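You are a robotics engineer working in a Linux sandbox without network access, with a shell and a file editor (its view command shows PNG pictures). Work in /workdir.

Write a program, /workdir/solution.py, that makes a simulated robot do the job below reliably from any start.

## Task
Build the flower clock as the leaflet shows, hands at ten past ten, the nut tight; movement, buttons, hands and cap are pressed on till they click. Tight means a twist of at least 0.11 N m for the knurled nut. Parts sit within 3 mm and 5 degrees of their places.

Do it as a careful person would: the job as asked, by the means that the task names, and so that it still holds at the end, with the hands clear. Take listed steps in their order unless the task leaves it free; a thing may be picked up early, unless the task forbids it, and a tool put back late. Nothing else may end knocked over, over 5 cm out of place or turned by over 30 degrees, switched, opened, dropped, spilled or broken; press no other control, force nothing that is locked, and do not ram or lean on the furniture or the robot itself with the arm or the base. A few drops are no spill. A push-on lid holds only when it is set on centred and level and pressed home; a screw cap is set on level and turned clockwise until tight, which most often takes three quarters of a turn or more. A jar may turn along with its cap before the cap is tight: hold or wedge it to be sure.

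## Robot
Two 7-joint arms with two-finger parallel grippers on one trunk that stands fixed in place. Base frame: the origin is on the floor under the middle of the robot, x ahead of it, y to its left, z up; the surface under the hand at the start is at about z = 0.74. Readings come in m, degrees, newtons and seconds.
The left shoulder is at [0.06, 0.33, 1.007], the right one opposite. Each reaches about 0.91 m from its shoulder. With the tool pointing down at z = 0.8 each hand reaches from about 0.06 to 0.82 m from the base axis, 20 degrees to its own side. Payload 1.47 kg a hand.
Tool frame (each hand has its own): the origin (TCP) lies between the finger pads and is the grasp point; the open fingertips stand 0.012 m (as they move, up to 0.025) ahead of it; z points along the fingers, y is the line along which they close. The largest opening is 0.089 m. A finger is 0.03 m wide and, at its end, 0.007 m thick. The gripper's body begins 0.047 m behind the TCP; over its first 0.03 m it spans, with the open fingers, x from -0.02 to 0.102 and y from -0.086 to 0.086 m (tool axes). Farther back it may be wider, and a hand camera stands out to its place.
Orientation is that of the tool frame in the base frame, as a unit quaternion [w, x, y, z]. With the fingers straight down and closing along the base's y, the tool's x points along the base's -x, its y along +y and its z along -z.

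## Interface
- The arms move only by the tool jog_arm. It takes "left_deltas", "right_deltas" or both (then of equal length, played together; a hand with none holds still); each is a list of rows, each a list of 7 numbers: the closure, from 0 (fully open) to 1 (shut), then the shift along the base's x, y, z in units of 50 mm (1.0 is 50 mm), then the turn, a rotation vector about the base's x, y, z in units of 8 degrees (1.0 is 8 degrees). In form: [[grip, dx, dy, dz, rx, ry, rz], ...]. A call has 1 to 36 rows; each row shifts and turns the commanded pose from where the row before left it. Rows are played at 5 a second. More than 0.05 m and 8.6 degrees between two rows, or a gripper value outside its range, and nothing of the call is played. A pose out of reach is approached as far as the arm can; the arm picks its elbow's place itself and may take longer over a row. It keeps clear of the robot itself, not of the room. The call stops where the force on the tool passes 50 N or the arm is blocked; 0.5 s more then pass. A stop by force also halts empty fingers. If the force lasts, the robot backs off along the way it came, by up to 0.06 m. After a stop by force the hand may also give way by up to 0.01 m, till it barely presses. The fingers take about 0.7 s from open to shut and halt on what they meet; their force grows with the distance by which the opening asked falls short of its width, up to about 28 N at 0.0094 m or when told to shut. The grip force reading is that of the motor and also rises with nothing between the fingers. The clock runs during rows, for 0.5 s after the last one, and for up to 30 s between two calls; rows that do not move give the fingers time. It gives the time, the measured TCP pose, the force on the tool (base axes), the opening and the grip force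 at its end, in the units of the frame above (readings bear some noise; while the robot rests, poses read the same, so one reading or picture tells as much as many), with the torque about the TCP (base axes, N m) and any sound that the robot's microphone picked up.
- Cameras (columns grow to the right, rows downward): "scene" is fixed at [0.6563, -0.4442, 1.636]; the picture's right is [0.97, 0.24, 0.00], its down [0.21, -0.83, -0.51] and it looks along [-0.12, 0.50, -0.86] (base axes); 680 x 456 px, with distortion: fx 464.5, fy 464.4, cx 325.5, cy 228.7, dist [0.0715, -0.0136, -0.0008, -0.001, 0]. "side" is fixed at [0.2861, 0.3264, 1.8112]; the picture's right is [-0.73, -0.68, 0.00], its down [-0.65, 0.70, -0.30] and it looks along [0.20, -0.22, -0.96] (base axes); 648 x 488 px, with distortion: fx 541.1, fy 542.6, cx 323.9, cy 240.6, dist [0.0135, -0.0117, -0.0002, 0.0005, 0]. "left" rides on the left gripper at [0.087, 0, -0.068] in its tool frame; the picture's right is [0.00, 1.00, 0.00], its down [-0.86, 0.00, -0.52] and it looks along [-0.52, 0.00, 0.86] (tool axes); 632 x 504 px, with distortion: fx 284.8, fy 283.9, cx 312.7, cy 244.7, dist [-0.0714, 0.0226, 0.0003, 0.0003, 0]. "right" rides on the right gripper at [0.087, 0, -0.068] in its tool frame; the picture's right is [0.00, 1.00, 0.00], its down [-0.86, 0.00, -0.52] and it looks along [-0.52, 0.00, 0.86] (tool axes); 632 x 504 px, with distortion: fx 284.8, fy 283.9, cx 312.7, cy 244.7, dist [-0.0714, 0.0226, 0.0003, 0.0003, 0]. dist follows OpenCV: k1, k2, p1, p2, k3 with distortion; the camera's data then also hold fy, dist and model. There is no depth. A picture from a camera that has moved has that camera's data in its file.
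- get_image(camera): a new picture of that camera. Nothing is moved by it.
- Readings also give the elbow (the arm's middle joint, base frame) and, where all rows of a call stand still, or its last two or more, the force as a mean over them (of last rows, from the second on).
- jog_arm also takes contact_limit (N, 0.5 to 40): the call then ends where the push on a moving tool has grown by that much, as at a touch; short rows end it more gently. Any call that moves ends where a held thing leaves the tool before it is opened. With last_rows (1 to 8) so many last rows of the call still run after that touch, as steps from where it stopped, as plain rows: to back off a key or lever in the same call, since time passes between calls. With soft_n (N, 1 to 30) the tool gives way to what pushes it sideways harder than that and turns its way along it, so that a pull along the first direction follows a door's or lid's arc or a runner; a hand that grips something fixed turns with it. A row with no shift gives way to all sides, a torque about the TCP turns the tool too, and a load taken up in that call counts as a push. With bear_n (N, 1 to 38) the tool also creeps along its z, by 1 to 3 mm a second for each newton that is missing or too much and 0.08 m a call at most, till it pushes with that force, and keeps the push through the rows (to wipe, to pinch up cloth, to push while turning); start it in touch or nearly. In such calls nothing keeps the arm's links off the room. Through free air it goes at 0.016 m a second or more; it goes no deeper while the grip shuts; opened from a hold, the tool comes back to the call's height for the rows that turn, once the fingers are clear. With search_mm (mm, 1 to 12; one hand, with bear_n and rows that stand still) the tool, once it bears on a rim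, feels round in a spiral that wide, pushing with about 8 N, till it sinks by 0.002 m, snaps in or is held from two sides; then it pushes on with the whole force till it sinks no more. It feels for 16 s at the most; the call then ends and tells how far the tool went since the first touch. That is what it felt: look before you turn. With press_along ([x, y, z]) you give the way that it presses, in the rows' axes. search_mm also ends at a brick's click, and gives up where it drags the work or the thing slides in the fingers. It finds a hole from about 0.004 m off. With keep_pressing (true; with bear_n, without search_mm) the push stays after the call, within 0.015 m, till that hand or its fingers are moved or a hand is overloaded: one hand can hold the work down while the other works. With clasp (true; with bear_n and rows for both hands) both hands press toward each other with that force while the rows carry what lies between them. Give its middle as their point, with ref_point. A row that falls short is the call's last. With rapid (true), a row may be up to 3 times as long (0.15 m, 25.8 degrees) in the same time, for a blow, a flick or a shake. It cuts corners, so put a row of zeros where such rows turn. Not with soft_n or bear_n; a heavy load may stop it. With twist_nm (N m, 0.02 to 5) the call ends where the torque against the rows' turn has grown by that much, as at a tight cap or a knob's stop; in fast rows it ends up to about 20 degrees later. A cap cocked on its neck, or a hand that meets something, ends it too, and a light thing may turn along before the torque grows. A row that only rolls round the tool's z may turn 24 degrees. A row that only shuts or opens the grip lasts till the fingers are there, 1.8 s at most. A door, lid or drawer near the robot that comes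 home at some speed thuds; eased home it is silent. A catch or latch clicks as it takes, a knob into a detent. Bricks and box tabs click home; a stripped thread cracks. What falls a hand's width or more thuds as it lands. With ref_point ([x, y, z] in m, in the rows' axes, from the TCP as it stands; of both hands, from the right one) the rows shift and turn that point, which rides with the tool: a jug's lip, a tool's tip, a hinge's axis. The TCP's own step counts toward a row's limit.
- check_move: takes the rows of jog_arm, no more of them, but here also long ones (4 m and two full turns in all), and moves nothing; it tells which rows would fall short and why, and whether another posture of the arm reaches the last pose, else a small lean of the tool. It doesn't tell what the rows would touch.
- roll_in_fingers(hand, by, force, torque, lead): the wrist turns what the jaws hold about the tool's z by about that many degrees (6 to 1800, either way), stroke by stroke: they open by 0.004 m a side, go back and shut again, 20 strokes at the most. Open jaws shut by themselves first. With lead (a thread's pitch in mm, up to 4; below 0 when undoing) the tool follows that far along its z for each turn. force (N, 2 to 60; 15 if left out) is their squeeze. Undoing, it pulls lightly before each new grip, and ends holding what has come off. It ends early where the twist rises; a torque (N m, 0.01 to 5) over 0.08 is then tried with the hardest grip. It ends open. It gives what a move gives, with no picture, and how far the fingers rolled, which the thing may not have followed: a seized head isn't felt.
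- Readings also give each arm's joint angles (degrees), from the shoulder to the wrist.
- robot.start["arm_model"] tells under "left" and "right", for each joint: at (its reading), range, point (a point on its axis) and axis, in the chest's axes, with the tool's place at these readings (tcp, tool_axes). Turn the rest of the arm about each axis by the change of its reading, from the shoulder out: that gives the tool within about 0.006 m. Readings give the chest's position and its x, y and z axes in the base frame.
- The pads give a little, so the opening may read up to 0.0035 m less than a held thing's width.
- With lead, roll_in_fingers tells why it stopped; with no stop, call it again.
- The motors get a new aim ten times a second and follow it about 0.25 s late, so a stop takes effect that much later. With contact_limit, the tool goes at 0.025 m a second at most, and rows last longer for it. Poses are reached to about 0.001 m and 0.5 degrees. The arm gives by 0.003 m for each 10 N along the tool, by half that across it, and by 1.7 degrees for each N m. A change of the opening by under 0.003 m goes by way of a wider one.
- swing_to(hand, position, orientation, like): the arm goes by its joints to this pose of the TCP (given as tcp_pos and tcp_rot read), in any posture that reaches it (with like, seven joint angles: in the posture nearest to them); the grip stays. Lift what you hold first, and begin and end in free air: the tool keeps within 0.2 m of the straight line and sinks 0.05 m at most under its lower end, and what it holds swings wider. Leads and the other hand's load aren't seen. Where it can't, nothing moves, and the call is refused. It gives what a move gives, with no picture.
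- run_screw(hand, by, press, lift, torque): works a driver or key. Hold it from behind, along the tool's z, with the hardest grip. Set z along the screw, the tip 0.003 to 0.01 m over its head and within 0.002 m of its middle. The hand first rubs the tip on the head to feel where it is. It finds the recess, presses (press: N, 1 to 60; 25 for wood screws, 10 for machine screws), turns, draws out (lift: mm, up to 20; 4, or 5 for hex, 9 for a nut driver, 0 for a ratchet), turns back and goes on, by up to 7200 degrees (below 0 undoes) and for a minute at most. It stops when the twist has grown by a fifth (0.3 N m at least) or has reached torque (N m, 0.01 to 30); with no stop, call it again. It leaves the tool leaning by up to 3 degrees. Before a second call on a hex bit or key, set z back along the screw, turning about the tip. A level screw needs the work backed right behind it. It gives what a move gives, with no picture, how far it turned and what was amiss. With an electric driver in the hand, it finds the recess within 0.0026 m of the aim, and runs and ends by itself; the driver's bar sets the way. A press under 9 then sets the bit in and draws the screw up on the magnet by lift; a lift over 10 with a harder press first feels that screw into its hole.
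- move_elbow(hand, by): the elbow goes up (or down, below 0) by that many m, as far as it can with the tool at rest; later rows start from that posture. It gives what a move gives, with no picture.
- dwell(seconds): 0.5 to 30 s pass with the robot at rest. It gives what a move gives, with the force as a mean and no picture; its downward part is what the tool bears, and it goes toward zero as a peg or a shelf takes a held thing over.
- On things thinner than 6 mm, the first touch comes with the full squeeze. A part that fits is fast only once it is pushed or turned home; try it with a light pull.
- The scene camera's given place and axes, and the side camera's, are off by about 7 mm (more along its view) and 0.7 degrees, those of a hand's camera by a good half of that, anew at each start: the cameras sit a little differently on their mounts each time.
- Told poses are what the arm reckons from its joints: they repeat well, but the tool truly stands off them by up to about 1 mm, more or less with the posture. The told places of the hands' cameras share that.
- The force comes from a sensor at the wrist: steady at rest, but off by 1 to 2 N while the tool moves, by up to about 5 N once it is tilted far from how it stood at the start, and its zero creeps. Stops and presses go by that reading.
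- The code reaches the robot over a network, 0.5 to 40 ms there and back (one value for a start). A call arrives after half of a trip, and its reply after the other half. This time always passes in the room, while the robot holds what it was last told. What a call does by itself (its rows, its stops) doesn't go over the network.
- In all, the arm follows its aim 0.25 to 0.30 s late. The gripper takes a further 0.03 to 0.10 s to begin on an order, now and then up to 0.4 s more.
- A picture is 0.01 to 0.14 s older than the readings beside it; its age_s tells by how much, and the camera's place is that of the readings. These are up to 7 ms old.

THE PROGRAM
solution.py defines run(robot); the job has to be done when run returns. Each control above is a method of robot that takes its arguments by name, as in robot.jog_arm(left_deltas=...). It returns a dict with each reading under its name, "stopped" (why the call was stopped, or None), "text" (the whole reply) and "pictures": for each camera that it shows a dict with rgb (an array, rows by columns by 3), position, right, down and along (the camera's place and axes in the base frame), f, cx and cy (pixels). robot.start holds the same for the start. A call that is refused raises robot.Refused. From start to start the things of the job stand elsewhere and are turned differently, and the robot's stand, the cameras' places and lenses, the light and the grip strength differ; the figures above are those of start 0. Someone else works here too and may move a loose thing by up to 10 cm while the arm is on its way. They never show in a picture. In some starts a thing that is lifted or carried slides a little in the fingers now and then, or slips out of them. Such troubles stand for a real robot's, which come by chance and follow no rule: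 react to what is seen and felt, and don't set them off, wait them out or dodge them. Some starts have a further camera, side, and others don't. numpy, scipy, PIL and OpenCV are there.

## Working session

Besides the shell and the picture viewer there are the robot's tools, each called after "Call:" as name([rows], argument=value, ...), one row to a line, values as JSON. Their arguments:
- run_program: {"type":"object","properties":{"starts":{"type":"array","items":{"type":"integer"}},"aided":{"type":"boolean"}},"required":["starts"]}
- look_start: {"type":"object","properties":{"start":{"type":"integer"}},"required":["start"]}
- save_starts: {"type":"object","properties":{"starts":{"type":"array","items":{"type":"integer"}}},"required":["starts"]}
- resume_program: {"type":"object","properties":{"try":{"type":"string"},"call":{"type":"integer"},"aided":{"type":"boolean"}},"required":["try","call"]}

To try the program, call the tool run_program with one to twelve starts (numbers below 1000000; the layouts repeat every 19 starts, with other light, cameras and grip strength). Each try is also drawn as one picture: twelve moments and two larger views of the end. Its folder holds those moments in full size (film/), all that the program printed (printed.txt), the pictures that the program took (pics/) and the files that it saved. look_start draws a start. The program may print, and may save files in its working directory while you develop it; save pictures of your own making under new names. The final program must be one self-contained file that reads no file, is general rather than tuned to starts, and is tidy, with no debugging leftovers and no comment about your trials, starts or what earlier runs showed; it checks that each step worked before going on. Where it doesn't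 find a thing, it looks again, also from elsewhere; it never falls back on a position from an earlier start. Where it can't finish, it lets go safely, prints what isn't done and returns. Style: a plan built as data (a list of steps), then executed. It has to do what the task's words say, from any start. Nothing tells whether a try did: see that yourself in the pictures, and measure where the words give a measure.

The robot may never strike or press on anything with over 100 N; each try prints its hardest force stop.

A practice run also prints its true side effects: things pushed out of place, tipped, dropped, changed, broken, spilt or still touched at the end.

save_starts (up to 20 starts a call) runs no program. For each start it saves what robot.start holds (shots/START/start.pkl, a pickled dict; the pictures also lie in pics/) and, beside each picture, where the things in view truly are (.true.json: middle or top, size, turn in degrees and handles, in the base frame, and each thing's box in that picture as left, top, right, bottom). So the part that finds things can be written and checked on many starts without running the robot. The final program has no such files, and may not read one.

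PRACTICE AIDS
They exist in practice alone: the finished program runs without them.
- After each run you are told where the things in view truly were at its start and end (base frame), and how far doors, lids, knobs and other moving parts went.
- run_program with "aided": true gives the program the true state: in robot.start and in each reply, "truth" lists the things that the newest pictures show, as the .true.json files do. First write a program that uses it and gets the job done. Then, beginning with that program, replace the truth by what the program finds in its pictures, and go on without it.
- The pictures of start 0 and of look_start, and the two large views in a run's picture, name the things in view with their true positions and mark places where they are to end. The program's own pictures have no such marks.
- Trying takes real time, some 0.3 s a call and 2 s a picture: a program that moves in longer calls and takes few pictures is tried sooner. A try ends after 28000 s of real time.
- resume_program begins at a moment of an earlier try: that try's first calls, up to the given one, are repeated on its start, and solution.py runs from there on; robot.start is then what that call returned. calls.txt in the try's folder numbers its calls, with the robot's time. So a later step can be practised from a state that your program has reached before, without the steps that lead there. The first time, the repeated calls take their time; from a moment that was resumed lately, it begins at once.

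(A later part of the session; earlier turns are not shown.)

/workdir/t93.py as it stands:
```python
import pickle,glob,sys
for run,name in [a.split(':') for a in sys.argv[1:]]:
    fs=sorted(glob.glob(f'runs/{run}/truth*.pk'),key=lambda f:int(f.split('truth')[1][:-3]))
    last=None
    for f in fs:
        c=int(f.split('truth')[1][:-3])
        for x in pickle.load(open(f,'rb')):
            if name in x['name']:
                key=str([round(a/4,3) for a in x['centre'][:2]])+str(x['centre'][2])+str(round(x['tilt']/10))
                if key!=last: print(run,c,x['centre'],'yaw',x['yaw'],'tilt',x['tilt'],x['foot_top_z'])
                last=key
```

Call:
run_program(starts=[2,8,9,10,12,13,14,15,0,3], aided=true)

```text
start 2: the program ran to its end; ended at 422 s after 255 calls; force stops 0; side effects: clock nut is still touched; picture: runs/034_start2/film.png
truly, at the start (base frame, m): rubber washer middle [0.382, 0.265, 0.758], turned -90.0 degrees; brass washer middle [0.442, 0.265, 0.758], turned -90.0 degrees; clock dial middle [0.502, 0.42, 0.774], turned -55.0 degrees; clock movement middle [0.594, -0.039, 0.774], turned 0.0 degrees; knurled nut middle [0.502, 0.265, 0.753], turned -90.0 degrees; purple flower button middle [0.559, -0.263, 0.754], turned 83.0 degrees; yellow flower button middle [0.347, -0.252, 0.754], turned 72.0 degrees; pink flower button middle [0.528, 0.002, 0.754], turned -95.0 degrees; blue flower button middle [0.356, 0.015, 0.754], turned -9.0 degrees; purple flower button middle [0.442, -0.03, 0.754], turned 68.0 degrees; yellow flower button middle [0.467, -0.29, 0.754], turned 113.0 degrees; pink flower button middle [0.314, -0.18, 0.745], turned -180.0 degrees; blue flower button middle [0.609, -0.246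, 0.754], turned 110.0 degrees; purple flower button middle [0.32, 0.19, 0.745], turned 56.0 degrees; yellow flower button middle [0.724, -0.165, 0.745], turned -89.0 degrees; pink flower button middle [0.358, -0.084, 0.754], turned 10.0 degrees
truly, at the end (base frame, m): rubber washer middle [0.489, 0.119, 0.774], turned -75.0 degrees; brass washer middle [0.42, -0.117, 0.75], turned 108.0 degrees; clock dial middle [0.489, 0.119, 0.777], turned -91.0 degrees; clock movement middle [0.495, 0.119, 0.782], turned -91.0 degrees; knurled nut middle [0.489, 0.119, 0.791], turned -71.0 degrees; purple flower button middle [0.559, -0.263, 0.754], turned 83.0 degrees; yellow flower button middle [0.347, -0.252, 0.754], turned 72.0 degrees; pink flower button middle [0.528, 0.002, 0.754], turned -95.0 degrees; blue flower button middle [0.356, 0.015, 0.754], turned -9.0 degrees; purple flower button middle [0.442, -0.03, 0.754], turned 68.0 degrees; yellow flower button middle [0.467, -0.29, 0.754], turned 113.0 degrees; pink flower button middle [0.314, -0.18, 0.745], turned -180.0 degrees; blue flower button middle [0.609, -0.246, 0.754], turned 110.0 degrees; purple flower button middle [0.32, 0.19, 0.745], turned 56.0 degrees; yellow flower button middle [0.724, -0.165, 0.745], turned -89.0 degrees; pink flower button middle [0.358, -0.084, 0.754], turned 10.0 degrees
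mode 0
rubber washer: cocked
brass washer: cocked
nut: the nut is upside down: it slides down the shaft and takes no thread
nut caught on thread
cut
sim 422s real 805s cpu 48s calls 255 pics 60 0:48 1:45 2:25 3:37

start 8: the program ran to its end; ended at 513 s after 269 calls; force stops 0; side effects: none; picture: runs/034_start8/film.png
truly, at the start (base frame, m): rubber washer middle [0.482, 0.165, 0.758], turned -90.0 degrees; brass washer middle [0.542, 0.165, 0.758], turned -90.0 degrees; clock dial middle [0.602, 0.32, 0.774], turned -55.0 degrees; clock movement middle [0.663, -0.116, 0.774], turned 113.0 degrees; knurled nut middle [0.602, 0.165, 0.753], turned -90.0 degrees; purple flower button middle [0.473, 0.085, 0.754], turned -177.0 degrees; yellow flower button middle [0.454, -0.242, 0.754], turned 76.0 degrees; pink flower button middle [0.668, -0.387, 0.754], turned 155.0 degrees; blue flower button middle [0.412, 0.072, 0.745], turned -85.0 degrees; purple flower button middle [0.496, -0.357, 0.754], turned -99.0 degrees; yellow flower button middle [0.436, -0.295, 0.751], turned -166.0 degrees; pink flower button middle [0.611, -0.366, 0.754], turned 94.0 degrees; blue flower button middle [0.555, -0.233, 0.754], turned -72.0 degrees; purple flower button middle [0.42, -0.362, 0.745], turned 152.0 degrees; yellow flower button middle [0.418, -0.143, 0.745], turned 178.0 degrees; pink flower button middle [0.411, -0.056, 0.745], turned 109.0 degrees
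truly, at the end (base frame, m): rubber washer middle [0.592, 0.021, 0.774], turned -92.0 degrees; brass washer middle [0.542, 0.165, 0.758], turned -90.0 degrees; clock dial middle [0.592, 0.02, 0.777], turned -90.0 degrees; clock movement middle [0.598, 0.021, 0.782], turned -90.0 degrees; knurled nut middle [0.602, 0.165, 0.753], turned -90.0 degrees; purple flower button middle [0.473, 0.085, 0.754], turned -177.0 degrees; yellow flower button middle [0.454, -0.242, 0.754], turned 76.0 degrees; pink flower button middle [0.668, -0.387, 0.754], turned 155.0 degrees; blue flower button middle [0.412, 0.072, 0.745], turned -85.0 degrees; purple flower button middle [0.496, -0.357, 0.754], turned -99.0 degrees; yellow flower button middle [0.436, -0.295, 0.751], turned -165.0 degrees; pink flower button middle [0.611, -0.366, 0.754], turned 94.0 degrees; blue flower button middle [0.555, -0.233, 0.754], turned -72.0 degrees; purple flower button middle [0.42, -0.362, 0.745], turned 152.0 degrees; yellow flower button middle [0.418, -0.143, 0.745], turned 178.0 degrees; pink flower button middle [0.411, -0.056, 0.745], turned 109.0 degrees
mode 1
rubber washer: cocked
flip: the cap could not be taken
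step 19 True
sim 513s real 817s cpu 89s calls 269 pics 55 0:40 1:52 2:35 19:23

start 9: the program ran to its end; ended at 342 s after 210 calls; force stops 0; side effects: none; picture: runs/034_start9/film.png
truly, at the start (base frame, m): rubber washer middle [0.432, 0.315, 0.758], turned -90.0 degrees; brass washer middle [0.492, 0.315, 0.758], turned -90.0 degrees; clock dial middle [0.552, 0.47, 0.774], turned -55.0 degrees; clock movement middle [0.669, -0.035, 0.774], turned -103.0 degrees; knurled nut middle [0.415, 0.195, 0.753], turned 0.0 degrees; purple flower button middle [0.469, -0.256, 0.752], turned 9.0 degrees; yellow flower button middle [0.359, -0.266, 0.745], turned 74.0 degrees; pink flower button middle [0.615, 0.027, 0.754], turned 0.0 degrees; blue flower button middle [0.549, -0.01, 0.754], turned -58.0 degrees; purple flower button middle [0.642, -0.219, 0.754], turned 133.0 degrees; yellow flower button middle [0.587, -0.174, 0.754], turned -127.0 degrees; pink flower button middle [0.402, -0.135, 0.754], turned 6.0 degrees; blue flower button middle [0.414, 0.065, 0.754], turned 115.0 degrees; purple flower button middle [0.442, -0.202, 0.754], turned 53.0 degrees; yellow flower button middle [0.418, 0.133, 0.754], turned -148.0 degrees; pink flower button middle [0.758, -0.121, 0.745], turned -85.0 degrees
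truly, at the end (base frame, m): rubber washer middle [0.544, 0.17, 0.774], turned -91.0 degrees; brass washer middle [0.543, 0.169, 0.782], turned -158.0 degrees; clock dial middle [0.543, 0.17, 0.777], turned -92.0 degrees; clock movement middle [0.549, 0.169, 0.782], turned -91.0 degrees; knurled nut middle [0.543, 0.169, 0.787], turned 57.0 degrees; purple flower button middle [0.469, -0.256, 0.752], turned 7.0 degrees; yellow flower button middle [0.359, -0.266, 0.745], turned 74.0 degrees; pink flower button middle [0.615, 0.027, 0.754], turned 0.0 degrees; blue flower button middle [0.549, -0.01, 0.754], turned -58.0 degrees; purple flower button middle [0.642, -0.219, 0.754], turned 133.0 degrees; yellow flower button middle [0.587, -0.174, 0.754], turned -127.0 degrees; pink flower button middle [0.402, -0.135, 0.754], turned 6.0 degrees; blue flower button middle [0.414, 0.065, 0.754], turned 115.0 degrees; purple flower button middle [0.442, -0.202, 0.754], turned 53.0 degrees; yellow flower button middle [0.418, 0.133, 0.754], turned -148.0 degrees; pink flower button middle [0.758, -0.121, 0.745], turned -85.0 degrees
mode 0
rubber washer: cocked
brass washer: cocked
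step 4 True
sim 342s real 745s cpu 37s calls 210 pics 47 0:44 1:42 2:24 3:38 4:84

start 10: the program ran to its end; ended at 661 s after 394 calls; force stops 0; side effects: clock nut is still touched; picture: runs/034_start10/film.png
truly, at the start (base frame, m): rubber washer middle [0.432, 0.265, 0.758], turned -90.0 degrees; brass washer middle [0.492, 0.265, 0.758], turned -90.0 degrees; clock dial middle [0.552, 0.42, 0.774], turned -55.0 degrees; clock movement middle [0.619, -0.058, 0.774], turned 164.0 degrees; knurled nut middle [0.471, 0.339, 0.753], turned 173.0 degrees; purple flower button middle [0.439, -0.162, 0.754], turned 149.0 degrees; yellow flower button middle [0.379, 0.166, 0.745], turned 30.0 degrees; pink flower button middle [0.601, -0.241, 0.754], turned -68.0 degrees; blue flower button middle [0.43, 0.077, 0.754], turned -70.0 degrees; purple flower button middle [0.405, 0.0, 0.754], turned -27.0 degrees; yellow flower button middle [0.482, -0.017, 0.754], turned -168.0 degrees; pink flower button middle [0.729, -0.133, 0.745], turned -88.0 degrees; blue flower button middle [0.563, 0.013, 0.754], turned 5.0 degrees; purple flower button middle [0.401, -0.064, 0.754], turned 61.0 degrees; yellow flower button middle [0.747, -0.205, 0.745], turned 32.0 degrees; pink flower button middle [0.538, -0.175, 0.754], turned -170.0 degrees
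truly, at the end (base frame, m): rubber washer middle [0.544, 0.123, 0.774], turned -79.0 degrees; brass washer middle [0.472, -0.104, 0.75], turned 150.0 degrees; clock dial middle [0.544, 0.123, 0.777], turned -87.0 degrees; clock movement middle [0.549, 0.123, 0.782], turned -86.0 degrees; knurled nut middle [0.543, 0.122, 0.791], turned -150.0 degrees; purple flower button middle [0.439, -0.162, 0.754], turned 149.0 degrees; yellow flower button middle [0.379, 0.166, 0.745], turned 30.0 degrees; pink flower button middle [0.601, -0.241, 0.754], turned -68.0 degrees; blue flower button middle [0.43, 0.077, 0.754], turned -70.0 degrees; purple flower button middle [0.405, 0.0, 0.754], turned -27.0 degrees; yellow flower button middle [0.482, -0.017, 0.754], turned -168.0 degrees; pink flower button middle [0.729, -0.133, 0.745], turned -88.0 degrees; blue flower button middle [0.563, 0.013, 0.754], turned 5.0 degrees; purple flower button middle [0.401, -0.064, 0.754], turned 61.0 degrees; yellow flower button middle [0.747, -0.205, 0.745], turned 32.0 degrees; pink flower button middle [0.538, -0.175, 0.754], turned -170.0 degrees
mode 0
rubber washer: cocked
brass washer: cocked
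nut: the nut is upside down: it slides down the shaft and takes no thread
nut: no nut was found
nut caught on thread
cut
sim 661s real 1383s cpu 76s calls 394 pics 93 0:42 1:62 2:25 3:37

start 12: the program ran to its end; ended at 752 s after 395 calls; force stops 0; side effects: none; picture: runs/034_start12/film.png
truly, at the start (base frame, m): rubber washer middle [0.432, 0.165, 0.758], turned -90.0 degrees; brass washer middle [0.492, 0.165, 0.758], turned -90.0 degrees; clock dial middle [0.552, 0.32, 0.774], turned -55.0 degrees; clock movement middle [0.664, -0.187, 0.774], turned -176.0 degrees; knurled nut middle [0.43, 0.085, 0.753], turned -79.0 degrees; purple flower button middle [0.583, -0.135, 0.754], turned -14.0 degrees; yellow flower button middle [0.463, -0.193, 0.754], turned -32.0 degrees; pink flower button middle [0.497, -0.244, 0.754], turned 113.0 degrees; blue flower button middle [0.391, -0.401, 0.752], turned 158.0 degrees; purple flower button middle [0.427, -0.003, 0.754], turned -166.0 degrees; yellow flower button middle [0.429, -0.073, 0.754], turned -24.0 degrees; pink flower button middle [0.556, -0.087, 0.754], turned 57.0 degrees; blue flower button middle [0.405, -0.177, 0.754], turned 102.0 degrees; purple flower button middle [0.36, -0.092, 0.745], turned 91.0 degrees; yellow flower button middle [0.669, -0.375, 0.754], turned 49.0 degrees; pink flower button middle [0.444, -0.305, 0.754], turned -79.0 degrees
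truly, at the end (base frame, m): rubber washer middle [0.543, 0.019, 0.774], turned -86.0 degrees; brass washer middle [0.492, 0.165, 0.758], turned -90.0 degrees; clock dial middle [0.543, 0.019, 0.777], turned -90.0 degrees; clock movement middle [0.549, 0.02, 0.782], turned -90.0 degrees; knurled nut middle [0.43, 0.085, 0.753], turned -79.0 degrees; purple flower button middle [0.583, -0.135, 0.754], turned -14.0 degrees; yellow flower button middle [0.463, -0.193, 0.754], turned -32.0 degrees; pink flower button middle [0.498, -0.244, 0.754], turned 112.0 degrees; blue flower button middle [0.39, -0.401, 0.752], turned 159.0 degrees; purple flower button middle [0.427, -0.003, 0.754], turned -166.0 degrees; yellow flower button middle [0.429, -0.073, 0.754], turned -24.0 degrees; pink flower button middle [0.556, -0.087, 0.754], turned 57.0 degrees; blue flower button middle [0.405, -0.177, 0.754], turned 102.0 degrees; purple flower button middle [0.36, -0.092, 0.745], turned 91.0 degrees; yellow flower button middle [0.669, -0.375, 0.754], turned 49.0 degrees; pink flower button middle [0.444, -0.305, 0.754], turned -79.0 degrees
mode 1
rubber washer: cocked
flip: the fingers did not close on the part
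cap: the fingers did not close on the part
cap: nothing was felt under the cap
cap: the cap has slid in the fingers
cap: the cap would not go on
cap: the fingers did not close on the part
cut
sim 752s real 1401s cpu 102s calls 395 pics 87 0:57 1:43 2:29

start 13: the program ran to its end; ended at 711 s after 395 calls; force stops 0; side effects: clock cap is still touched; picture: runs/034_start13/film.png
truly, at the start (base frame, m): rubber washer middle [0.482, 0.165, 0.758], turned -90.0 degrees; brass washer middle [0.542, 0.165, 0.758], turned -90.0 degrees; clock dial middle [0.602, 0.32, 0.774], turned -55.0 degrees; clock movement middle [0.598, -0.153, 0.774], turned 14.0 degrees; knurled nut middle [0.602, 0.165, 0.753], turned -90.0 degrees; purple flower button middle [0.662, -0.354, 0.754], turned 92.0 degrees; yellow flower button middle [0.593, -0.303, 0.754], turned 157.0 degrees; pink flower button middle [0.483, -0.356, 0.754], turned -107.0 degrees; blue flower button middle [0.721, -0.092, 0.754], turned 4.0 degrees; purple flower button middle [0.482, -0.002, 0.754], turned 77.0 degrees; yellow flower button middle [0.518, -0.288, 0.754], turned -52.0 degrees; pink flower button middle [0.493, -0.213, 0.754], turned -104.0 degrees; blue flower button middle [0.595, -0.375, 0.754], turned -32.0 degrees; purple flower button middle [0.736, -0.177, 0.754], turned 35.0 degrees; yellow flower button middle [0.55, -0.396, 0.754], turned -170.0 degrees; pink flower button middle [0.463, -0.085, 0.754], turned -157.0 degrees
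truly, at the end (base frame, m): rubber washer middle [0.572, 0.016, 0.774], turned -83.0 degrees; brass washer middle [0.542, 0.165, 0.758], turned -90.0 degrees; clock dial middle [0.573, 0.017, 0.777], turned -89.0 degrees; clock movement middle [0.578, 0.017, 0.782], turned -89.0 degrees; knurled nut middle [0.602, 0.165, 0.753], turned -90.0 degrees; purple flower button middle [0.662, -0.354, 0.754], turned 92.0 degrees; yellow flower button middle [0.593, -0.303, 0.754], turned 157.0 degrees; pink flower button middle [0.483, -0.356, 0.754], turned -107.0 degrees; blue flower button middle [0.721, -0.092, 0.754], turned 4.0 degrees; purple flower button middle [0.482, -0.002, 0.754], turned 77.0 degrees; yellow flower button middle [0.518, -0.288, 0.754], turned -52.0 degrees; pink flower button middle [0.493, -0.213, 0.754], turned -104.0 degrees; blue flower button middle [0.595, -0.375, 0.754], turned -32.0 degrees; purple flower button middle [0.736, -0.177, 0.754], turned 35.0 degrees; yellow flower button middle [0.55, -0.396, 0.754], turned -170.0 degrees; pink flower button middle [0.463, -0.085, 0.754], turned -157.0 degrees
mode 1
rubber washer: cocked
cap: the cap did not click
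cap: nothing was felt under the cap
cut
sim 711s real 1401s cpu 91s calls 395 pics 73 0:40 1:42 2:30

start 14: the program ran to its end; ended at 780 s after 428 calls; force stops 0; side effects: clock cap is still touched; picture: runs/034_start14/film.png
truly, at the start (base frame, m): rubber washer middle [0.382, 0.165, 0.758], turned -90.0 degrees; brass washer middle [0.442, 0.165, 0.758], turned -90.0 degrees; clock dial middle [0.502, 0.32, 0.774], turned -55.0 degrees; clock movement middle [0.591, -0.192, 0.774], turned 17.0 degrees; knurled nut middle [0.502, 0.165, 0.753], turned -90.0 degrees; purple flower button middle [0.353, -0.016, 0.754], turned 164.0 degrees; yellow flower button middle [0.351, -0.094, 0.754], turned 31.0 degrees; pink flower button middle [0.329, -0.154, 0.745], turned -140.0 degrees; blue flower button middle [0.524, -0.32, 0.754], turned -91.0 degrees; purple flower button middle [0.517, -0.126, 0.754], turned -179.0 degrees; yellow flower button middle [0.429, -0.39, 0.754], turned 105.0 degrees; pink flower button middle [0.334, -0.28, 0.75], turned -84.0 degrees; blue flower button middle [0.452, -0.289, 0.754], turned -1.0 degrees; purple flower button middle [0.345, 0.113, 0.754], turned 124.0 degrees; yellow flower button middle [0.335, 0.049, 0.751], turned 77.0 degrees; pink flower button middle [0.591, -0.099, 0.754], turned -145.0 degrees
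truly, at the end (base frame, m): rubber washer middle [0.491, 0.027, 0.774], turned -123.0 degrees; brass washer middle [0.442, 0.165, 0.758], turned -90.0 degrees; clock dial middle [0.492, 0.026, 0.777], turned -89.0 degrees; clock movement middle [0.498, 0.027, 0.782], turned -91.0 degrees; knurled nut middle [0.502, 0.165, 0.753], turned -90.0 degrees; purple flower button middle [0.353, -0.016, 0.754], turned 164.0 degrees; yellow flower button middle [0.351, -0.094, 0.754], turned 31.0 degrees; pink flower button middle [0.329, -0.154, 0.745], turned -140.0 degrees; blue flower button middle [0.524, -0.32, 0.754], turned -91.0 degrees; purple flower button middle [0.517, -0.126, 0.754], turned -179.0 degrees; yellow flower button middle [0.429, -0.39, 0.754], turned 105.0 degrees; pink flower button middle [0.333, -0.28, 0.75], turned -87.0 degrees; blue flower button middle [0.452, -0.289, 0.754], turned -1.0 degrees; purple flower button middle [0.345, 0.113, 0.754], turned 124.0 degrees; yellow flower button middle [0.335, 0.049, 0.751], turned 78.0 degrees; pink flower button middle [0.591, -0.099, 0.754], turned -145.0 degrees
mode 1
movement: the part slipped out of the fingers
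rubber washer: cocked
dial: the part slipped out of the fingers
flip: the fingers did not close on the part
cap: the cap did not click
cap: the part slipped out of the fingers
cap: nothing was felt under the cap
cut
sim 780s real 1409s cpu 114s calls 428 pics 92 0:84 1:43 2:104

start 15: the program ran to its end; ended at 181 s after 112 calls; force stops 0; side effects: none; picture: runs/034_start15/film.png
truly, at the start (base frame, m): rubber washer middle [0.382, 0.265, 0.758], turned -90.0 degrees; brass washer middle [0.442, 0.265, 0.758], turned -90.0 degrees; clock dial middle [0.502, 0.42, 0.774], turned -55.0 degrees; clock movement middle [0.531, -0.088, 0.774], turned 88.0 degrees; knurled nut middle [0.502, 0.265, 0.753], turned -90.0 degrees; purple flower button middle [0.744, -0.228, 0.745], turned 4.0 degrees; yellow flower button middle [0.313, -0.097, 0.745], turned 137.0 degrees; pink flower button middle [0.387, -0.256, 0.754], turned 36.0 degrees; blue flower button middle [0.311, 0.104, 0.745], turned -2.0 degrees; purple flower button middle [0.345, 0.035, 0.754], turned 162.0 degrees; yellow flower button middle [0.518, -0.299, 0.754], turned -54.0 degrees; pink flower button middle [0.472, -0.249, 0.754], turned -94.0 degrees; blue flower button middle [0.434, -0.037, 0.754], turned 53.0 degrees; purple flower button middle [0.368, -0.063, 0.754], turned 83.0 degrees; yellow flower button middle [0.638, 0.014, 0.754], turned 96.0 degrees; pink flower button middle [0.617, -0.115, 0.754], turned -73.0 degrees
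truly, at the end (base frame, m): rubber washer middle [0.492, 0.121, 0.774], turned -61.0 degrees; brass washer middle [0.442, 0.265, 0.758], turned -90.0 degrees; clock dial middle [0.491, 0.121, 0.777], turned -90.0 degrees; clock movement middle [0.498, 0.121, 0.782], turned -90.0 degrees; knurled nut middle [0.502, 0.265, 0.753], turned -90.0 degrees; purple flower button middle [0.744, -0.228, 0.745], turned 4.0 degrees; yellow flower button middle [0.313, -0.097, 0.745], turned 137.0 degrees; pink flower button middle [0.387, -0.256, 0.754], turned 36.0 degrees; blue flower button middle [0.311, 0.104, 0.745], turned -2.0 degrees; purple flower button middle [0.345, 0.035, 0.754], turned 162.0 degrees; yellow flower button middle [0.518, -0.299, 0.754], turned -54.0 degrees; pink flower button middle [0.472, -0.249, 0.754], turned -94.0 degrees; blue flower button middle [0.434, -0.037, 0.754], turned 53.0 degrees; purple flower button middle [0.368, -0.063, 0.754], turned 83.0 degrees; yellow flower button middle [0.638, 0.014, 0.754], turned 96.0 degrees; pink flower button middle [0.617, -0.115, 0.754], turned -73.0 degrees
mode 1
rubber washer: cocked
flip: the fingers did not close on the part
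step 19 True
sim 181s real 284s cpu 23s calls 112 pics 32 0:36 1:41 2:24 19:26

start 0: the program ran to its end; ended at 425 s after 240 calls; force stops 0; side effects: none; picture: runs/034_start0/film.png
truly, at the start (base frame, m): rubber washer middle [0.432, 0.265, 0.758], turned -90.0 degrees; brass washer middle [0.492, 0.265, 0.758], turned -90.0 degrees; clock dial middle [0.552, 0.42, 0.774], turned -55.0 degrees; clock movement middle [0.658, -0.259, 0.774], turned -93.0 degrees; knurled nut middle [0.552, 0.265, 0.753], turned -90.0 degrees; purple flower button middle [0.674, -0.039, 0.754], turned -77.0 degrees; yellow flower button middle [0.667, -0.097, 0.754], turned 104.0 degrees; pink flower button middle [0.394, 0.033, 0.754], turned -69.0 degrees; blue flower button middle [0.567, -0.044, 0.754], turned -13.0 degrees; purple flower button middle [0.46, -0.256, 0.754], turned 133.0 degrees; yellow flower button middle [0.531, -0.297, 0.754], turned 160.0 degrees; pink flower button middle [0.401, -0.023, 0.754], turned 151.0 degrees; blue flower button middle [0.623, -0.069, 0.754], turned -20.0 degrees; purple flower button middle [0.401, -0.199, 0.754], turned -38.0 degrees; yellow flower button middle [0.485, -0.186, 0.754], turned 83.0 degrees; pink flower button middle [0.576, -0.222, 0.754], turned -10.0 degrees
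truly, at the end (base frame, m): rubber washer middle [0.541, 0.122, 0.774], turned -91.0 degrees; brass washer middle [0.492, 0.265, 0.758], turned -90.0 degrees; clock dial middle [0.541, 0.122, 0.777], turned -91.0 degrees; clock movement middle [0.547, 0.122, 0.782], turned -90.0 degrees; knurled nut middle [0.552, 0.265, 0.753], turned -90.0 degrees; purple flower button middle [0.674, -0.039, 0.754], turned -77.0 degrees; yellow flower button middle [0.667, -0.097, 0.754], turned 104.0 degrees; pink flower button middle [0.394, 0.033, 0.754], turned -69.0 degrees; blue flower button middle [0.567, -0.044, 0.754], turned -13.0 degrees; purple flower button middle [0.46, -0.256, 0.754], turned 133.0 degrees; yellow flower button middle [0.531, -0.297, 0.754], turned 160.0 degrees; pink flower button middle [0.401, -0.023, 0.754], turned 151.0 degrees; blue flower button middle [0.623, -0.069, 0.754], turned -20.0 degrees; purple flower button middle [0.401, -0.199, 0.754], turned -38.0 degrees; yellow flower button middle [0.485, -0.186, 0.754], turned 83.0 degrees; pink flower button middle [0.576, -0.222, 0.754], turned -10.0 degrees
mode 1
rubber washer: cocked
cap: nothing was felt under the cap
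step 19 True
sim 425s real 731s cpu 64s calls 240 pics 55 0:39 1:45 2:24 19:165

start 3: the program ran to its end; ended at 627 s after 343 calls; force stops 0; side effects: clock nut is still touched; picture: runs/034_start3/film.png
truly, at the start (base frame, m): rubber washer middle [0.532, 0.215, 0.758], turned -90.0 degrees; brass washer middle [0.592, 0.215, 0.758], turned -90.0 degrees; clock dial middle [0.652, 0.37, 0.774], turned -55.0 degrees; clock movement middle [0.653, -0.076, 0.774], turned 93.0 degrees; knurled nut middle [0.652, 0.215, 0.753], turned -90.0 degrees; purple flower button middle [0.553, -0.343, 0.754], turned 11.0 degrees; yellow flower button middle [0.575, -0.131, 0.754], turned 144.0 degrees; pink flower button middle [0.729, -0.293, 0.754], turned 18.0 degrees; blue flower button middle [0.519, 0.048, 0.754], turned -132.0 degrees; purple flower button middle [0.895, -0.256, 0.745], turned -119.0 degrees; yellow flower button middle [0.486, -0.184, 0.752], turned 29.0 degrees; pink flower button middle [0.617, -0.321, 0.754], turned -155.0 degrees; blue flower button middle [0.59, -0.231, 0.754], turned 152.0 degrees; purple flower button middle [0.581, -0.074, 0.754], turned -99.0 degrees; yellow flower button middle [0.66, -0.338, 0.754], turned -169.0 degrees; pink flower button middle [0.459, -0.076, 0.745], turned -83.0 degrees
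truly, at the end (base frame, m): rubber washer middle [0.641, 0.072, 0.774], turned -90.0 degrees; brass washer middle [0.64, 0.072, 0.782], turned -91.0 degrees; clock dial middle [0.641, 0.072, 0.777], turned -90.0 degrees; clock movement middle [0.647, 0.072, 0.782], turned -90.0 degrees; knurled nut middle [0.641, 0.072, 0.791], turned 166.0 degrees; purple flower button middle [0.553, -0.343, 0.754], turned 11.0 degrees; yellow flower button middle [0.575, -0.131, 0.754], turned 144.0 degrees; pink flower button middle [0.729, -0.293, 0.754], turned 18.0 degrees; blue flower button middle [0.519, 0.048, 0.754], turned -132.0 degrees; purple flower button middle [0.895, -0.256, 0.745], turned -119.0 degrees; yellow flower button middle [0.487, -0.183, 0.751], turned 33.0 degrees; pink flower button middle [0.617, -0.321, 0.754], turned -155.0 degrees; blue flower button middle [0.59, -0.231, 0.754], turned 152.0 degrees; purple flower button middle [0.581, -0.074, 0.754], turned -99.0 degrees; yellow flower button middle [0.66, -0.338, 0.754], turned -169.0 degrees; pink flower button middle [0.459, -0.076, 0.745], turned -83.0 degrees
mode 0
rubber washer: cocked
brass washer: cocked
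nut: the nut is upside down: it slides down the shaft and takes no thread
nut caught on thread
cut
sim 627s real 898s cpu 79s calls 343 pics 97 0:40 1:49 2:29 3:41
```

```bash
cd /workdir; for s in 2 10; do echo "== $s"; python t93.py 034_start$s:brass | cut -c1-80; python t93.py 034_start$s:nut | cut -c1-80; done; sed -n '/FLIPPED nut/,$p' runs/034_start2/log.txt | grep -E "inspect |plan_grasp|close_on|grasp.feel|settles|see_load|False|screw|seen_at|set_down" | sed -E 's/ a[0-9]+ / /; s/Tz[-0-9.]+ //; s/ q[-0-9,]+//; s/\{.contact_limit.: /cl/; s/stopped in row.*/STOP/' | cut -c1-170 | head -44
```

```text
== 2
034_start2 4 [0.442, 0.265, 0.758] yaw -90.0 tilt 0 [0.757, 0.759]
034_start2 98 [0.491, 0.12, 0.821] yaw -91.0 tilt 2 [0.82, 0.822]
034_start2 100 [0.491, 0.121, 0.792] yaw -91.0 tilt 2 [0.79, 0.793]
034_start2 106 [0.492, 0.12, 0.782] yaw -92.0 tilt 0 [0.781, 0.783]
034_start2 175 [0.431, -0.108, 0.816] yaw 88.0 tilt 0 [0.815, 0.817]
034_start2 182 [0.432, -0.107, 0.75] yaw 89.0 tilt 0 [0.749, 0.751]
034_start2 191 [0.428, -0.111, 0.831] yaw 123.0 tilt 78 [0.816, 0.846]
034_start2 198 [0.421, -0.115, 0.75] yaw 107.0 tilt 0 [0.749, 0.751]
034_start2 4 [0.502, 0.265, 0.753] yaw -90.0 tilt 0 [0.749, 0.757]
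034_start2 126 [0.432, -0.105, 0.831] yaw -105.0 tilt 79 [0.814, 0.847]
034_start2 133 [0.431, -0.105, 0.761] yaw -110.0 tilt 90 [0.744, 0.777]
034_start2 141 [0.435, -0.109, 0.829] yaw -131.0 tilt 156 [0.819, 0.839]
034_start2 148 [0.435, -0.109, 0.753] yaw -132.0 tilt 180 [0.749, 0.757]
034_start2 154 [0.433, -0.108, 0.821] yaw -132.0 tilt 180 [0.817, 0.825]
034_start2 159 [0.433, -0.108, 0.753] yaw -133.0 tilt 180 [0.749, 0.757]
034_start2 165 [0.491, 0.121, 0.821] yaw -22.0 tilt 180 [0.816, 0.825]
034_start2 167 [0.492, 0.12, 0.794] yaw -22.0 tilt 179 [0.79, 0.798]
034_start2 175 [0.431, -0.108, 0.82] yaw 88.0 tilt 180 [0.816, 0.824]
034_start2 182 [0.432, -0.107, 0.755] yaw 89.0 tilt 180 [0.751, 0.759]
034_start2 191 [0.432, -0.108, 0.832] yaw 123.0 tilt 102 [0.815, 0.85]
034_start2 198 [0.434, -0.104, 0.761] yaw 130.0 tilt 90 [0.744, 0.777]
034_start2 206 [0.436, -0.105, 0.829] yaw 151.0 tilt 18 [0.82, 0.838]
034_start2 211 [0.436, -0.103, 0.754] yaw 153.0 tilt 4 [0.749, 0.759]
034_start2 223 [0.492, 0.122, 0.821] yaw -175.0 tilt 3 [0.816, 0.826]
034_start2 226 [0.49, 0.121, 0.799] yaw -175.0 tilt 3 [0.794, 0.804]
034_start2 234 [0.49, 0.121, 0.796] yaw -175.0 tilt 3 [0.791, 0.801]
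034_start2 241 [0.49, 0.12, 0.795] yaw -175.0 tilt 3 [0.791, 0.8]
034_start2 243 [0.488, 0.12, 0.796] yaw -175.0 tilt 3 [0.791, 0.8]
034_start2 251 [0.489, 0.118, 0.791] yaw -77.0 tilt 0 [0.787, 0.795]
== 10
034_start10 4 [0.492, 0.265, 0.758] yaw -90.0 tilt 0 [0.757, 0.759]
034_start10 105 [0.544, 0.121, 0.82] yaw -90.0 tilt 1 [0.819, 0.821]
034_start10 107 [0.544, 0.121, 0.791] yaw -90.0 tilt 1 [0.79, 0.792]
034_start10 113 [0.544, 0.122, 0.782] yaw -88.0 tilt 0 [0.781, 0.783]
034_start10 232 [0.479, -0.095, 0.819] yaw 143.0 tilt 1 [0.819, 0.82]
034_start10 239 [0.48, -0.095, 0.75] yaw 143.0 tilt 0 [0.749, 0.751]
034_start10 248 [0.478, -0.099, 0.831] yaw 132.0 tilt 78 [0.819, 0.844]
034_start10 255 [0.472, -0.104, 0.75] yaw 150.0 tilt 0 [0.749, 0.751]
034_start10 4 [0.471, 0.339, 0.753] yaw 173.0 tilt 0 [0.749, 0.757]
034_start10 133 [0.48, -0.097, 0.832] yaw -137.0 tilt 78 [0.815, 0.849]
034_start10 140 [0.478, -0.095, 0.761] yaw -110.0 tilt 90 [0.744, 0.777]
034_start10 148 [0.477, -0.095, 0.837] yaw -43.0 tilt 162 [0.828, 0.846]
034_start10 155 [0.475, -0.094, 0.753] yaw -43.0 tilt 180 [0.749, 0.757]
034_start10 161 [0.48, -0.096, 0.82] yaw -41.0 tilt 179 [0.816, 0.824]
034_start10 166 [0.48, -0.095, 0.753] yaw -41.0 tilt 180 [0.749, 0.757]
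034_start10 172 [0.544, 0.122, 0.821] yaw 66.0 tilt 179 [0.816, 0.825]
034_start10 174 [0.544, 0.122, 0.794] yaw 66.0 tilt 179 [0.79, 0.798]
034_start10 232 [0.479, -0.095, 0.824] yaw -82.0 tilt 179 [0.82, 0.828]
034_start10 239 [0.48, -0.095, 0.755] yaw -82.0 tilt 180 [0.751, 0.759]
034_start10 248 [0.481, -0.096, 0.832] yaw -58.0 tilt 102 [0.814, 0.85]
034_start10 255 [0.485, -0.094, 0.761] yaw -52.0 tilt 90 [0.744, 0.777]
034_start10 339 [0.48, -0.095, 0.824] yaw -38.0 tilt 69 [0.808, 0.84]
034_start10 341 [0.544, -0.065, 0.825] yaw -38.0 tilt 70 [0.81, 0.841]
034_start10 346 [0.54, -0.067, 0.761] yaw -47.0 tilt 90 [0.744, 0.777]
034_start10 354 [0.546, -0.062, 0.826] yaw -66.0 tilt 71 [0.808, 0.844]
034_start10 359 [0.544, -0.065, 0.761] yaw -74.0 tilt 90 [0.744, 0.777]
034_start10 367 [0.544, -0.066, 0.824] yaw -59.0 tilt 59 [0.81, 0.839]
034_start10 372 [0.552, -0.062, 0.753] yaw -57.0 tilt 0 [0.749, 0.757]
034_start10 378 [0.541, 0.122, 0.82] yaw 91.0 tilt 0 [0.816, 0.824]
034_start10 380 [0.544, 0.122, 0.795] yaw 91.0 tilt 0 [0.791, 0.799]
034_start10 390 [0.543, 0.121, 0.791] yaw -160.0 tilt 0 [0.787, 0.795]
   plan_grasp 0.2s: nut (434.1 -107.9 748.3) y-5.1 t0.0 s2.00: left grip (434.1 -107.9 775.9) yaw 160 lean 0 in(0.0 -0.0 27.6) ground True play 0.006
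   inspect 0.4s: nut (434.1 -107.9 748.3) y-5.1 t0.0 s2.00 -> nut (433.5 -107.4 748.5) y0.0 t0.0 s0.95
   plan_grasp 0.2s: nut (433.5 -107.4 748.5) y0.0 t0.0 s0.95: left grip (433.5 -107.4 775.9) yaw 165 lean 0 in(0.0 -0.0 27.4) ground True play 0.006
162 269s l do.take.grasp.feel 8r d(-0.3 -0.8 -13.6) cl2.0} -> (431.7 -107.8 776.2) F[0.2, -0.2, 0.0] w37.2 g0.2  
163 270s l do.take.grasp.close_on 1r d(0.0 0.0 0.0)  -> (431.7 -107.9 776.5) F[0.1, -0.3, 0.1] w23.2 g28.2  
   see_load 0.2s: True d(-0.2 0.1 0.4) t0.1 y-0.0 world (492.1 120.8 816.1) y103.7 t0.3
   see_load 0.2s: True d(-0.0 0.1 0.3) t0.0 y-0.0 world (492.4 120.5 789.6) y104.2 t0.4
168 279s l lower.lower.settles.feel 9r d(-0.2 -0.1 -12.1) cl2.0} -> (490.7 119.7 809.8) F[0.0, -0.2, 0.3] w23.2 g27.8 STOP
169 280s l _exp.do.screw.shift 2r d(-0.9 0.4 -4.4)  -> (490.6 119.7 809.6) F[-0.6, 0.4, 6.6] w23.2 g27.9  
170 285s l _exp.do.screw 13r d(0.0 0.0 0.0) {'twist_nm': 0.06} -> (491.1 119.2 809.8) F[-1.5, 0.1, 7.9] w23.2 g27.9  
171 286s l do.screw.ease.shift 2r d(0.8 -0.4 4.0)  -> (490.8 119.6 809.8) F[0.1, 0.2, 0.7] w23.2 g27.6  
172 287s l _exp.do.screw.caught 4r d(0.0 0.0 3.0)  -> (490.5 119.4 812.6) F[0.1, -0.1, -0.4] w23.2 g28.2  
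173 288s l do.screw.caught.shift 2r d(0.0 0.0 -3.0)  -> (490.5 119.4 809.9) F[0.0, -0.5, 1.0] w23.2 g28.0  
174 290s l screw.set_down.go.travel 10r d(-60.0 -228.0 34.3)  -> (429.8 -108.8 844.1) F[-0.2, -0.1, -0.4] w23.2 g27.9  
175 l do.screw.set_down.look get_image #45
176 294s l do.screw.set_down.move 4r d(0.7 0.3 -47.8)  -> (430.7 -108.1 796.2) F[0.1, -0.3, -0.4] w23.2 g28.1  
177 296s l do.screw.set_down.feel 10r d(0.0 0.0 -26.0) cl2.0} -> (431.0 -107.9 778.1) F[0.5, -0.3, 0.4] w23.2 g28.3 STOP
178 297s l screw.set_down.release.open_to 1r d(0.0 0.0 0.0)  -> (430.9 -107.9 778.0) F[0.1, 0.0, -0.1] w31.2 g0.0  
   plan_grasp 0.2s: nut (432.4 -107.2 750.2) y-144.8 t0.0 s2.00: left grip (432.4 -107.2 777.6) yaw 35 lean 0 in(0.0 0.0 27.4) ground False play 0.006
   inspect 0.6s: nut (432.4 -107.2 750.2) y-144.8 t0.0 s2.00 -> nut (433.8 -106.3 756.6) y0.0 t180.0 s0.98
   plan_grasp 0.4s: nut (433.8 -106.3 756.6) y0.0 t180.0 s0.98: left CARRY (429.6 -108.7 776.1) yaw 30 lean 12 in(-0.7 0.0 20.1) ground True play 0.006
187 312s l do.take.grasp.feel 10r d(0.0 0.0 -17.2) cl2.0} -> (427.9 -109.6 775.5) F[-0.1, -0.4, 0.9] w37.2 g0.5 STOP
189 314s l do.take.grasp.close_on 1r d(0.0 0.0 0.0)  -> (427.8 -109.7 776.2) F[-0.1, -0.2, 0.4] w24.4 g27.9  
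190 318s l take.set_down.go.travel 16r d(19.4 15.2 63.9)  -> (447.0 -94.8 840.7) F[0.9, 2.1, -0.1] w24.4 g27.9  
191 l do.take.set_down.look get_image #48
192 320s l do.take.set_down.move 4r d(0.5 0.5 -48.4)  -> (447.2 -94.2 791.8) F[0.9, 2.1, -0.1] w24.4 g28.3  
193 323s l do.take.set_down.feel 10r d(0.0 0.0 -26.0) cl2.0} -> (447.5 -93.8 772.9) F[1.2, 2.0, 0.6] w24.4 g28.3 STOP
194 324s l take.set_down.release.open_to 1r d(0.0 0.0 0.0)  -> (447.5 -93.8 772.9) F[1.1, 2.1, 0.2] w32.0 g0.0  
   plan_grasp 1.4s: nut (435.1 -104.8 763.8) y-30.3 t102.0 s2.00: left CARRY (428.3 -110.6 786.4) yaw 40 lean 0 in(-8.9 0.0 22.5) ground False play 0.006
   inspect 1.2s: nut (435.1 -104.8 763.8) y-30.3 t102.0 s2.00 -> nut (432.3 -106.2 759.1) y24.2 t157.3 s0.47
   plan_grasp 0.5s: nut (432.3 -106.2 759.1) y24.2 t157.3 s0.47: left CARRY (427.5 -110.5 778.2) yaw 42 lean 12 in(-2.3 0.0 20.1) ground False play 0.006
203 339s l do.take.grasp.feel 8r d(0.6 -0.3 -13.7) cl2.0} -> (426.6 -110.3 777.5) F[-0.1, -0.5, 0.4] w36.8 g0.0  
204 340s l do.take.grasp.close_on 1r d(0.0 0.0 0.0)  -> (426.6 -110.3 777.4) F[0.0, -0.3, 0.5] w23.2 g28.0  
205 343s l take.set_down.go.travel 15r d(19.3 14.7 63.8)  -> (445.6 -96.5 842.1) F[0.9, 2.1, -0.3] w23.2 g27.6  
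206 l do.take.set_down.look get_image #51
207 346s l do.take.set_down.move 4r d(0.3 0.8 -48.9)  -> (445.8 -95.5 792.4) F[0.9, 1.9, -0.5] w23.2 g27.4  
208 348s l do.take.set_down.feel 10r d(0.0 0.0 -26.0) cl2.0} -> (445.5 -95.2 774.1) F[1.1, 1.9, 0.4] w23.2 g27.8 STOP
209 349s l take.set_down.release.open_to 1r d(0.0 0.0 0.0)  -> (445.5 -95.2 774.0) F[1.0, 1.8, 0.0] w31.2 g0.1  
   plan_grasp 1.2s: nut (434.6 -105.0 763.4) y-66.7 t85.0 s2.00: left CARRY (431.5 -107.6 787.1) yaw 40 lean 0 in(-4.0 0.0 23.7) ground False play 0.006
   inspect 0.7s: nut (434.6 -105.0 763.4) y-66.7 t85.0 s2.00 -> None
   plan_grasp 0.2s: nut (436.4 -103.5 748.5) y0.0 t0.0 s0.83: right grip (436.4 -103.5 775.9) yaw -45 lean 0 in(-0.0 0.0 27.4) ground True play 0.006
   inspect 0.7s: nut (436.4 -103.5 748.5) y0.0 t0.0 s0.83 -> nut (436.3 -105.3 748.6) y0.0 t0.0 s0.84
   plan_grasp 0.2s: nut (436.3 -105.3 748.6) y0.0 t0.0 s0.84: right grip (436.3 -105.3 775.9) yaw -45 lean 0 in(0.0 -0.0 27.4) ground True play 0.006
220 371s r do.take.grasp.feel 8r d(0.5 -0.4 -13.6) cl2.0} -> (437.2 -104.9 775.4) F[-0.2, -0.6, 0.0] w36.8 g0.1  
```

```bash
cd /workdir; f(){ sed -E 's/ a[0-9]+ / /; s/Tz[-0-9.]+ //; s/ q[-0-9,]+//; s/\{.contact_limit.: /cl/; s/stopped in row.*/STOP/' | cut -c1-150; }; for s in 10 3; do echo "== $s"; sed -n '/FLIPPED nut/,$p' runs/034_start$s/log.txt | grep -E "settles|screw|weave" | f | head -24; done; python t93.py 034_start3:brass | cut -c1-80
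```

```text
== 10
175 293s l lower.lower.settles.feel 8r d(-0.2 -0.8 -12.0) cl2.0} -> (543.5 119.7 810.5) F[0.4, 0.3, 0.2] w23.1 g28.3 STOP
176 294s l _exp.do.screw.shift 2r d(-0.9 0.4 -4.4)  -> (543.5 119.8 810.2) F[-0.9, 0.7, 6.3] w23.1 g27.6  
177 295s l _exp.do.screw 13r d(0.0 0.0 0.0) {'twist_nm': 0.06} -> (543.3 120.5 810.2) F[-0.1, 0.0, 0.8] w23.1 g27.9 STOP
178 296s l do.screw.tighten.shift 2r d(-1.2 0.5 -6.1)  -> (543.4 120.5 810.1) F[-3.2, 1.5, 10.6] w23.1 g27.3  
179 298s l _exp.do.screw.tighten 6r d(0.0 0.0 0.0)  -> (543.8 120.3 809.9) F[-3.2, 1.6, 10.3] w23.1 g28.0  
180 299s l do.screw.tighten.shift 2r d(-0.2 0.1 -0.8)  -> (543.7 120.3 809.9) F[-2.7, 1.5, 11.6] w23.1 g28.0  
181 301s l _exp.do.screw.tighten 6r d(0.0 0.0 0.0)  -> (543.7 120.2 809.8) F[-2.7, 1.4, 11.2] w23.1 g28.5  
182 302s l do.screw.tighten.shift 2r d(-0.1 0.0 -0.3)  -> (543.8 120.3 809.8) F[-2.8, 1.6, 11.0] w23.1 g28.1  
183 303s l _exp.do.screw.tighten 6r d(0.0 0.0 0.0)  -> (544.1 119.8 809.7) F[-2.4, 1.3, 11.4] w23.1 g27.9  
184 304s l do.screw.tighten.shift 2r d(-0.0 0.0 -0.2)  -> (544.1 119.8 809.7) F[-2.1, 1.3, 11.3] w23.1 g28.5  
185 306s l _exp.do.screw.tighten 6r d(0.0 0.0 0.0)  -> (544.1 119.7 809.6) F[-2.8, 1.2, 11.1] w23.1 g28.0  
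186 307s l do.screw.tighten.shift 2r d(-0.1 0.0 -0.4)  -> (544.1 119.7 809.6) F[-2.8, 1.2, 11.1] w23.1 g28.1  
187 309s l _exp.do.screw.tighten 6r d(0.0 0.0 0.0)  -> (544.3 119.7 809.6) F[-2.1, 1.2, 11.4] w23.1 g27.7  
188 310s l do.screw.tighten.shift 2r d(-0.0 0.0 -0.2)  -> (544.3 119.7 809.5) F[-2.1, 1.2, 11.2] w23.1 g27.6  
189 312s l _exp.do.screw.tighten 6r d(0.0 0.0 0.0)  -> (544.3 119.5 809.4) F[-2.4, 1.3, 11.2] w23.1 g28.0  
190 312s l do.screw.tighten.shift 2r d(-0.1 0.0 -0.3)  -> (544.3 119.5 809.4) F[-2.2, 1.3, 11.2] w23.1 g27.9  
191 314s l _exp.do.screw.tighten 6r d(0.0 0.0 0.0)  -> (544.3 119.6 809.2) F[-2.5, 1.2, 11.1] w23.1 g28.5  
192 315s l do.screw.tighten.shift 2r d(-0.1 0.0 -0.4)  -> (544.4 119.6 809.2) F[-3.3, 1.6, 13.0] w23.1 g27.6  
193 317s l _exp.do.screw.tighten 6r d(0.0 0.0 0.0)  -> (544.5 119.8 809.1) F[-3.3, 1.7, 13.0] w23.1 g27.2  
194 318s l do.screw.tighten.shift 2r d(0.0 0.0 0.0)  -> (544.5 119.7 809.1) F[-3.3, 1.7, 12.8] w23.1 g28.1  
195 320s l _exp.do.screw.tighten 6r d(0.0 0.0 0.0)  -> (544.5 119.8 809.1) F[-1.7, 0.9, 11.9] w23.1 g27.4  
196 321s l do.screw.tighten.shift 2r d(0.0 0.0 0.0)  -> (544.5 119.8 809.1) F[-1.9, 0.9, 12.0] w23.1 g27.5  
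197 322s l _exp.do.screw.tighten 6r d(0.0 0.0 0.0)  -> (544.5 119.8 809.1) F[-2.0, 0.9, 11.8] w23.1 g27.9  
198 323s l do.screw.tighten.shift 2r d(0.0 0.0 0.0)  -> (544.5 119.8 809.1) F[-2.0, 1.0, 11.9] w23.1 g28.0  
== 3
225 403s l lower.lower.settles.feel 8r d(0.6 0.6 -11.6) cl2.0} -> (642.3 70.9 815.5) F[-0.6, -0.2, 0.2] w23.9 g28.0 STOP
226 404s l _exp.do.screw.shift 2r d(-0.9 0.4 -4.4)  -> (641.3 71.9 811.2) F[-0.3, -0.1, 0.3] w23.2 g27.6  
227 407s l _exp.do.screw 14r d(0.0 0.0 0.0) {'twist_nm': 0.06} -> (641.8 72.1 811.3) F[1.5, -0.3, 0.8] w23.2 g28.1  
228 409s l _exp.do.screw.caught 4r d(0.0 0.0 3.0)  -> (641.1 71.6 813.9) F[-0.3, 0.0, -0.1] w23.2 g28.2  
229 410s l do.screw.caught.shift 2r d(0.0 0.0 -3.0)  -> (641.4 71.7 811.4) F[-0.2, -0.1, 0.3] w23.2 g27.8  
230 412s l screw.set_down.go.travel 10r d(-101.6 -100.4 33.2)  -> (539.9 -28.4 844.6) F[-0.5, 0.3, -0.1] w23.2 g28.0  
231 l do.screw.set_down.look get_image #67
232 414s l do.screw.set_down.move 4r d(-0.1 -0.1 -48.2)  -> (539.7 -27.9 795.5) F[-0.4, 0.1, -0.1] w23.2 g27.9  
233 417s l do.screw.set_down.feel 10r d(0.0 0.0 -26.0) cl2.0} -> (540.3 -28.4 777.3) F[-0.5, -0.1, 0.9] w23.2 g27.2 STOP
234 418s l screw.set_down.release.open_to 1r d(0.0 0.0 0.0)  -> (540.3 -28.4 777.2) F[-0.3, 0.0, 0.2] w31.3 g0.1  
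331 611s l lower.lower.settles.feel 8r d(0.4 -0.5 -11.9) cl2.0} -> (640.8 71.7 814.3) F[-0.3, -0.1, 0.6] w23.2 g27.7 STOP
332 612s l _exp.do.screw.shift 2r d(-0.9 0.4 -4.4)  -> (640.9 71.6 814.2) F[-3.5, 1.3, 7.1] w23.2 g27.8  
333 615s l _exp.do.screw 14r d(0.0 0.0 0.0) {'twist_nm': 0.06} -> (641.6 72.1 813.7) F[-1.4, 0.3, 6.2] w23.2 g27.3  
334 616s l do.screw.ease.shift 2r d(0.6 -0.3 3.0)  -> (641.6 72.1 813.7) F[1.5, -0.2, 2.6] w23.2 g27.9  
335 617s l do.screw.ease.shift 2r d(0.2 -0.1 1.2)  -> (641.1 72.0 813.8) F[0.8, 0.4, 1.5] w23.2 g28.0  
336 618s l do.screw.ease.shift 2r d(0.1 -0.1 0.6)  -> (640.9 72.0 813.8) F[-0.2, 0.0, -1.2] w23.2 g28.1  
337 619s l screw.regrip.regrip.open_to 1r d(0.0 0.0 0.0)  -> (641.2 71.1 814.9) F[-0.3, 0.0, 0.7] w34.4 g0.2  
338 623s l do.screw.regrip.regrip 15r d(0.0 0.0 0.0)  -> (641.5 71.6 814.8) F[-0.8, -0.1, 0.6] w34.4 g0.1  
339 l screw.regrip.regrip.look get_image #97
340 624s l screw.regrip.regrip.move 2r d(-0.9 0.2 -4.3)  -> (640.3 72.0 810.3) F[-0.6, -0.5, 0.9] w34.4 g0.1  
341 625s l screw.regrip.regrip.close_on 1r d(0.0 0.0 0.0)  -> (640.3 72.0 810.3) F[-0.6, -0.1, 0.8] w23.9 g27.7  
342 626s l do.screw.regrip.caught 4r d(0.0 0.0 3.0)  -> (640.2 72.1 812.2) F[-0.5, -0.3, -2.7] w23.9 g27.6  
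343 627s l screw.regrip.caught.shift 2r d(0.0 0.0 -3.0)  -> (640.4 72.1 810.5) F[-1.2, 0.2, 0.7] w23.9 g28.2  
034_start3 4 [0.592, 0.215, 0.758] yaw -90.0 tilt 0 [0.757, 0.759]
034_start3 98 [0.642, 0.072, 0.82] yaw -89.0 tilt 1 [0.819, 0.821]
034_start3 100 [0.643, 0.072, 0.791] yaw -89.0 tilt 1 [0.79, 0.792]
034_start3 108 [0.642, 0.073, 0.782] yaw -91.0 tilt 0 [0.781, 0.783]
034_start3 231 [0.641, 0.072, 0.782] yaw -92.0 tilt 0 [0.781, 0.783]
```

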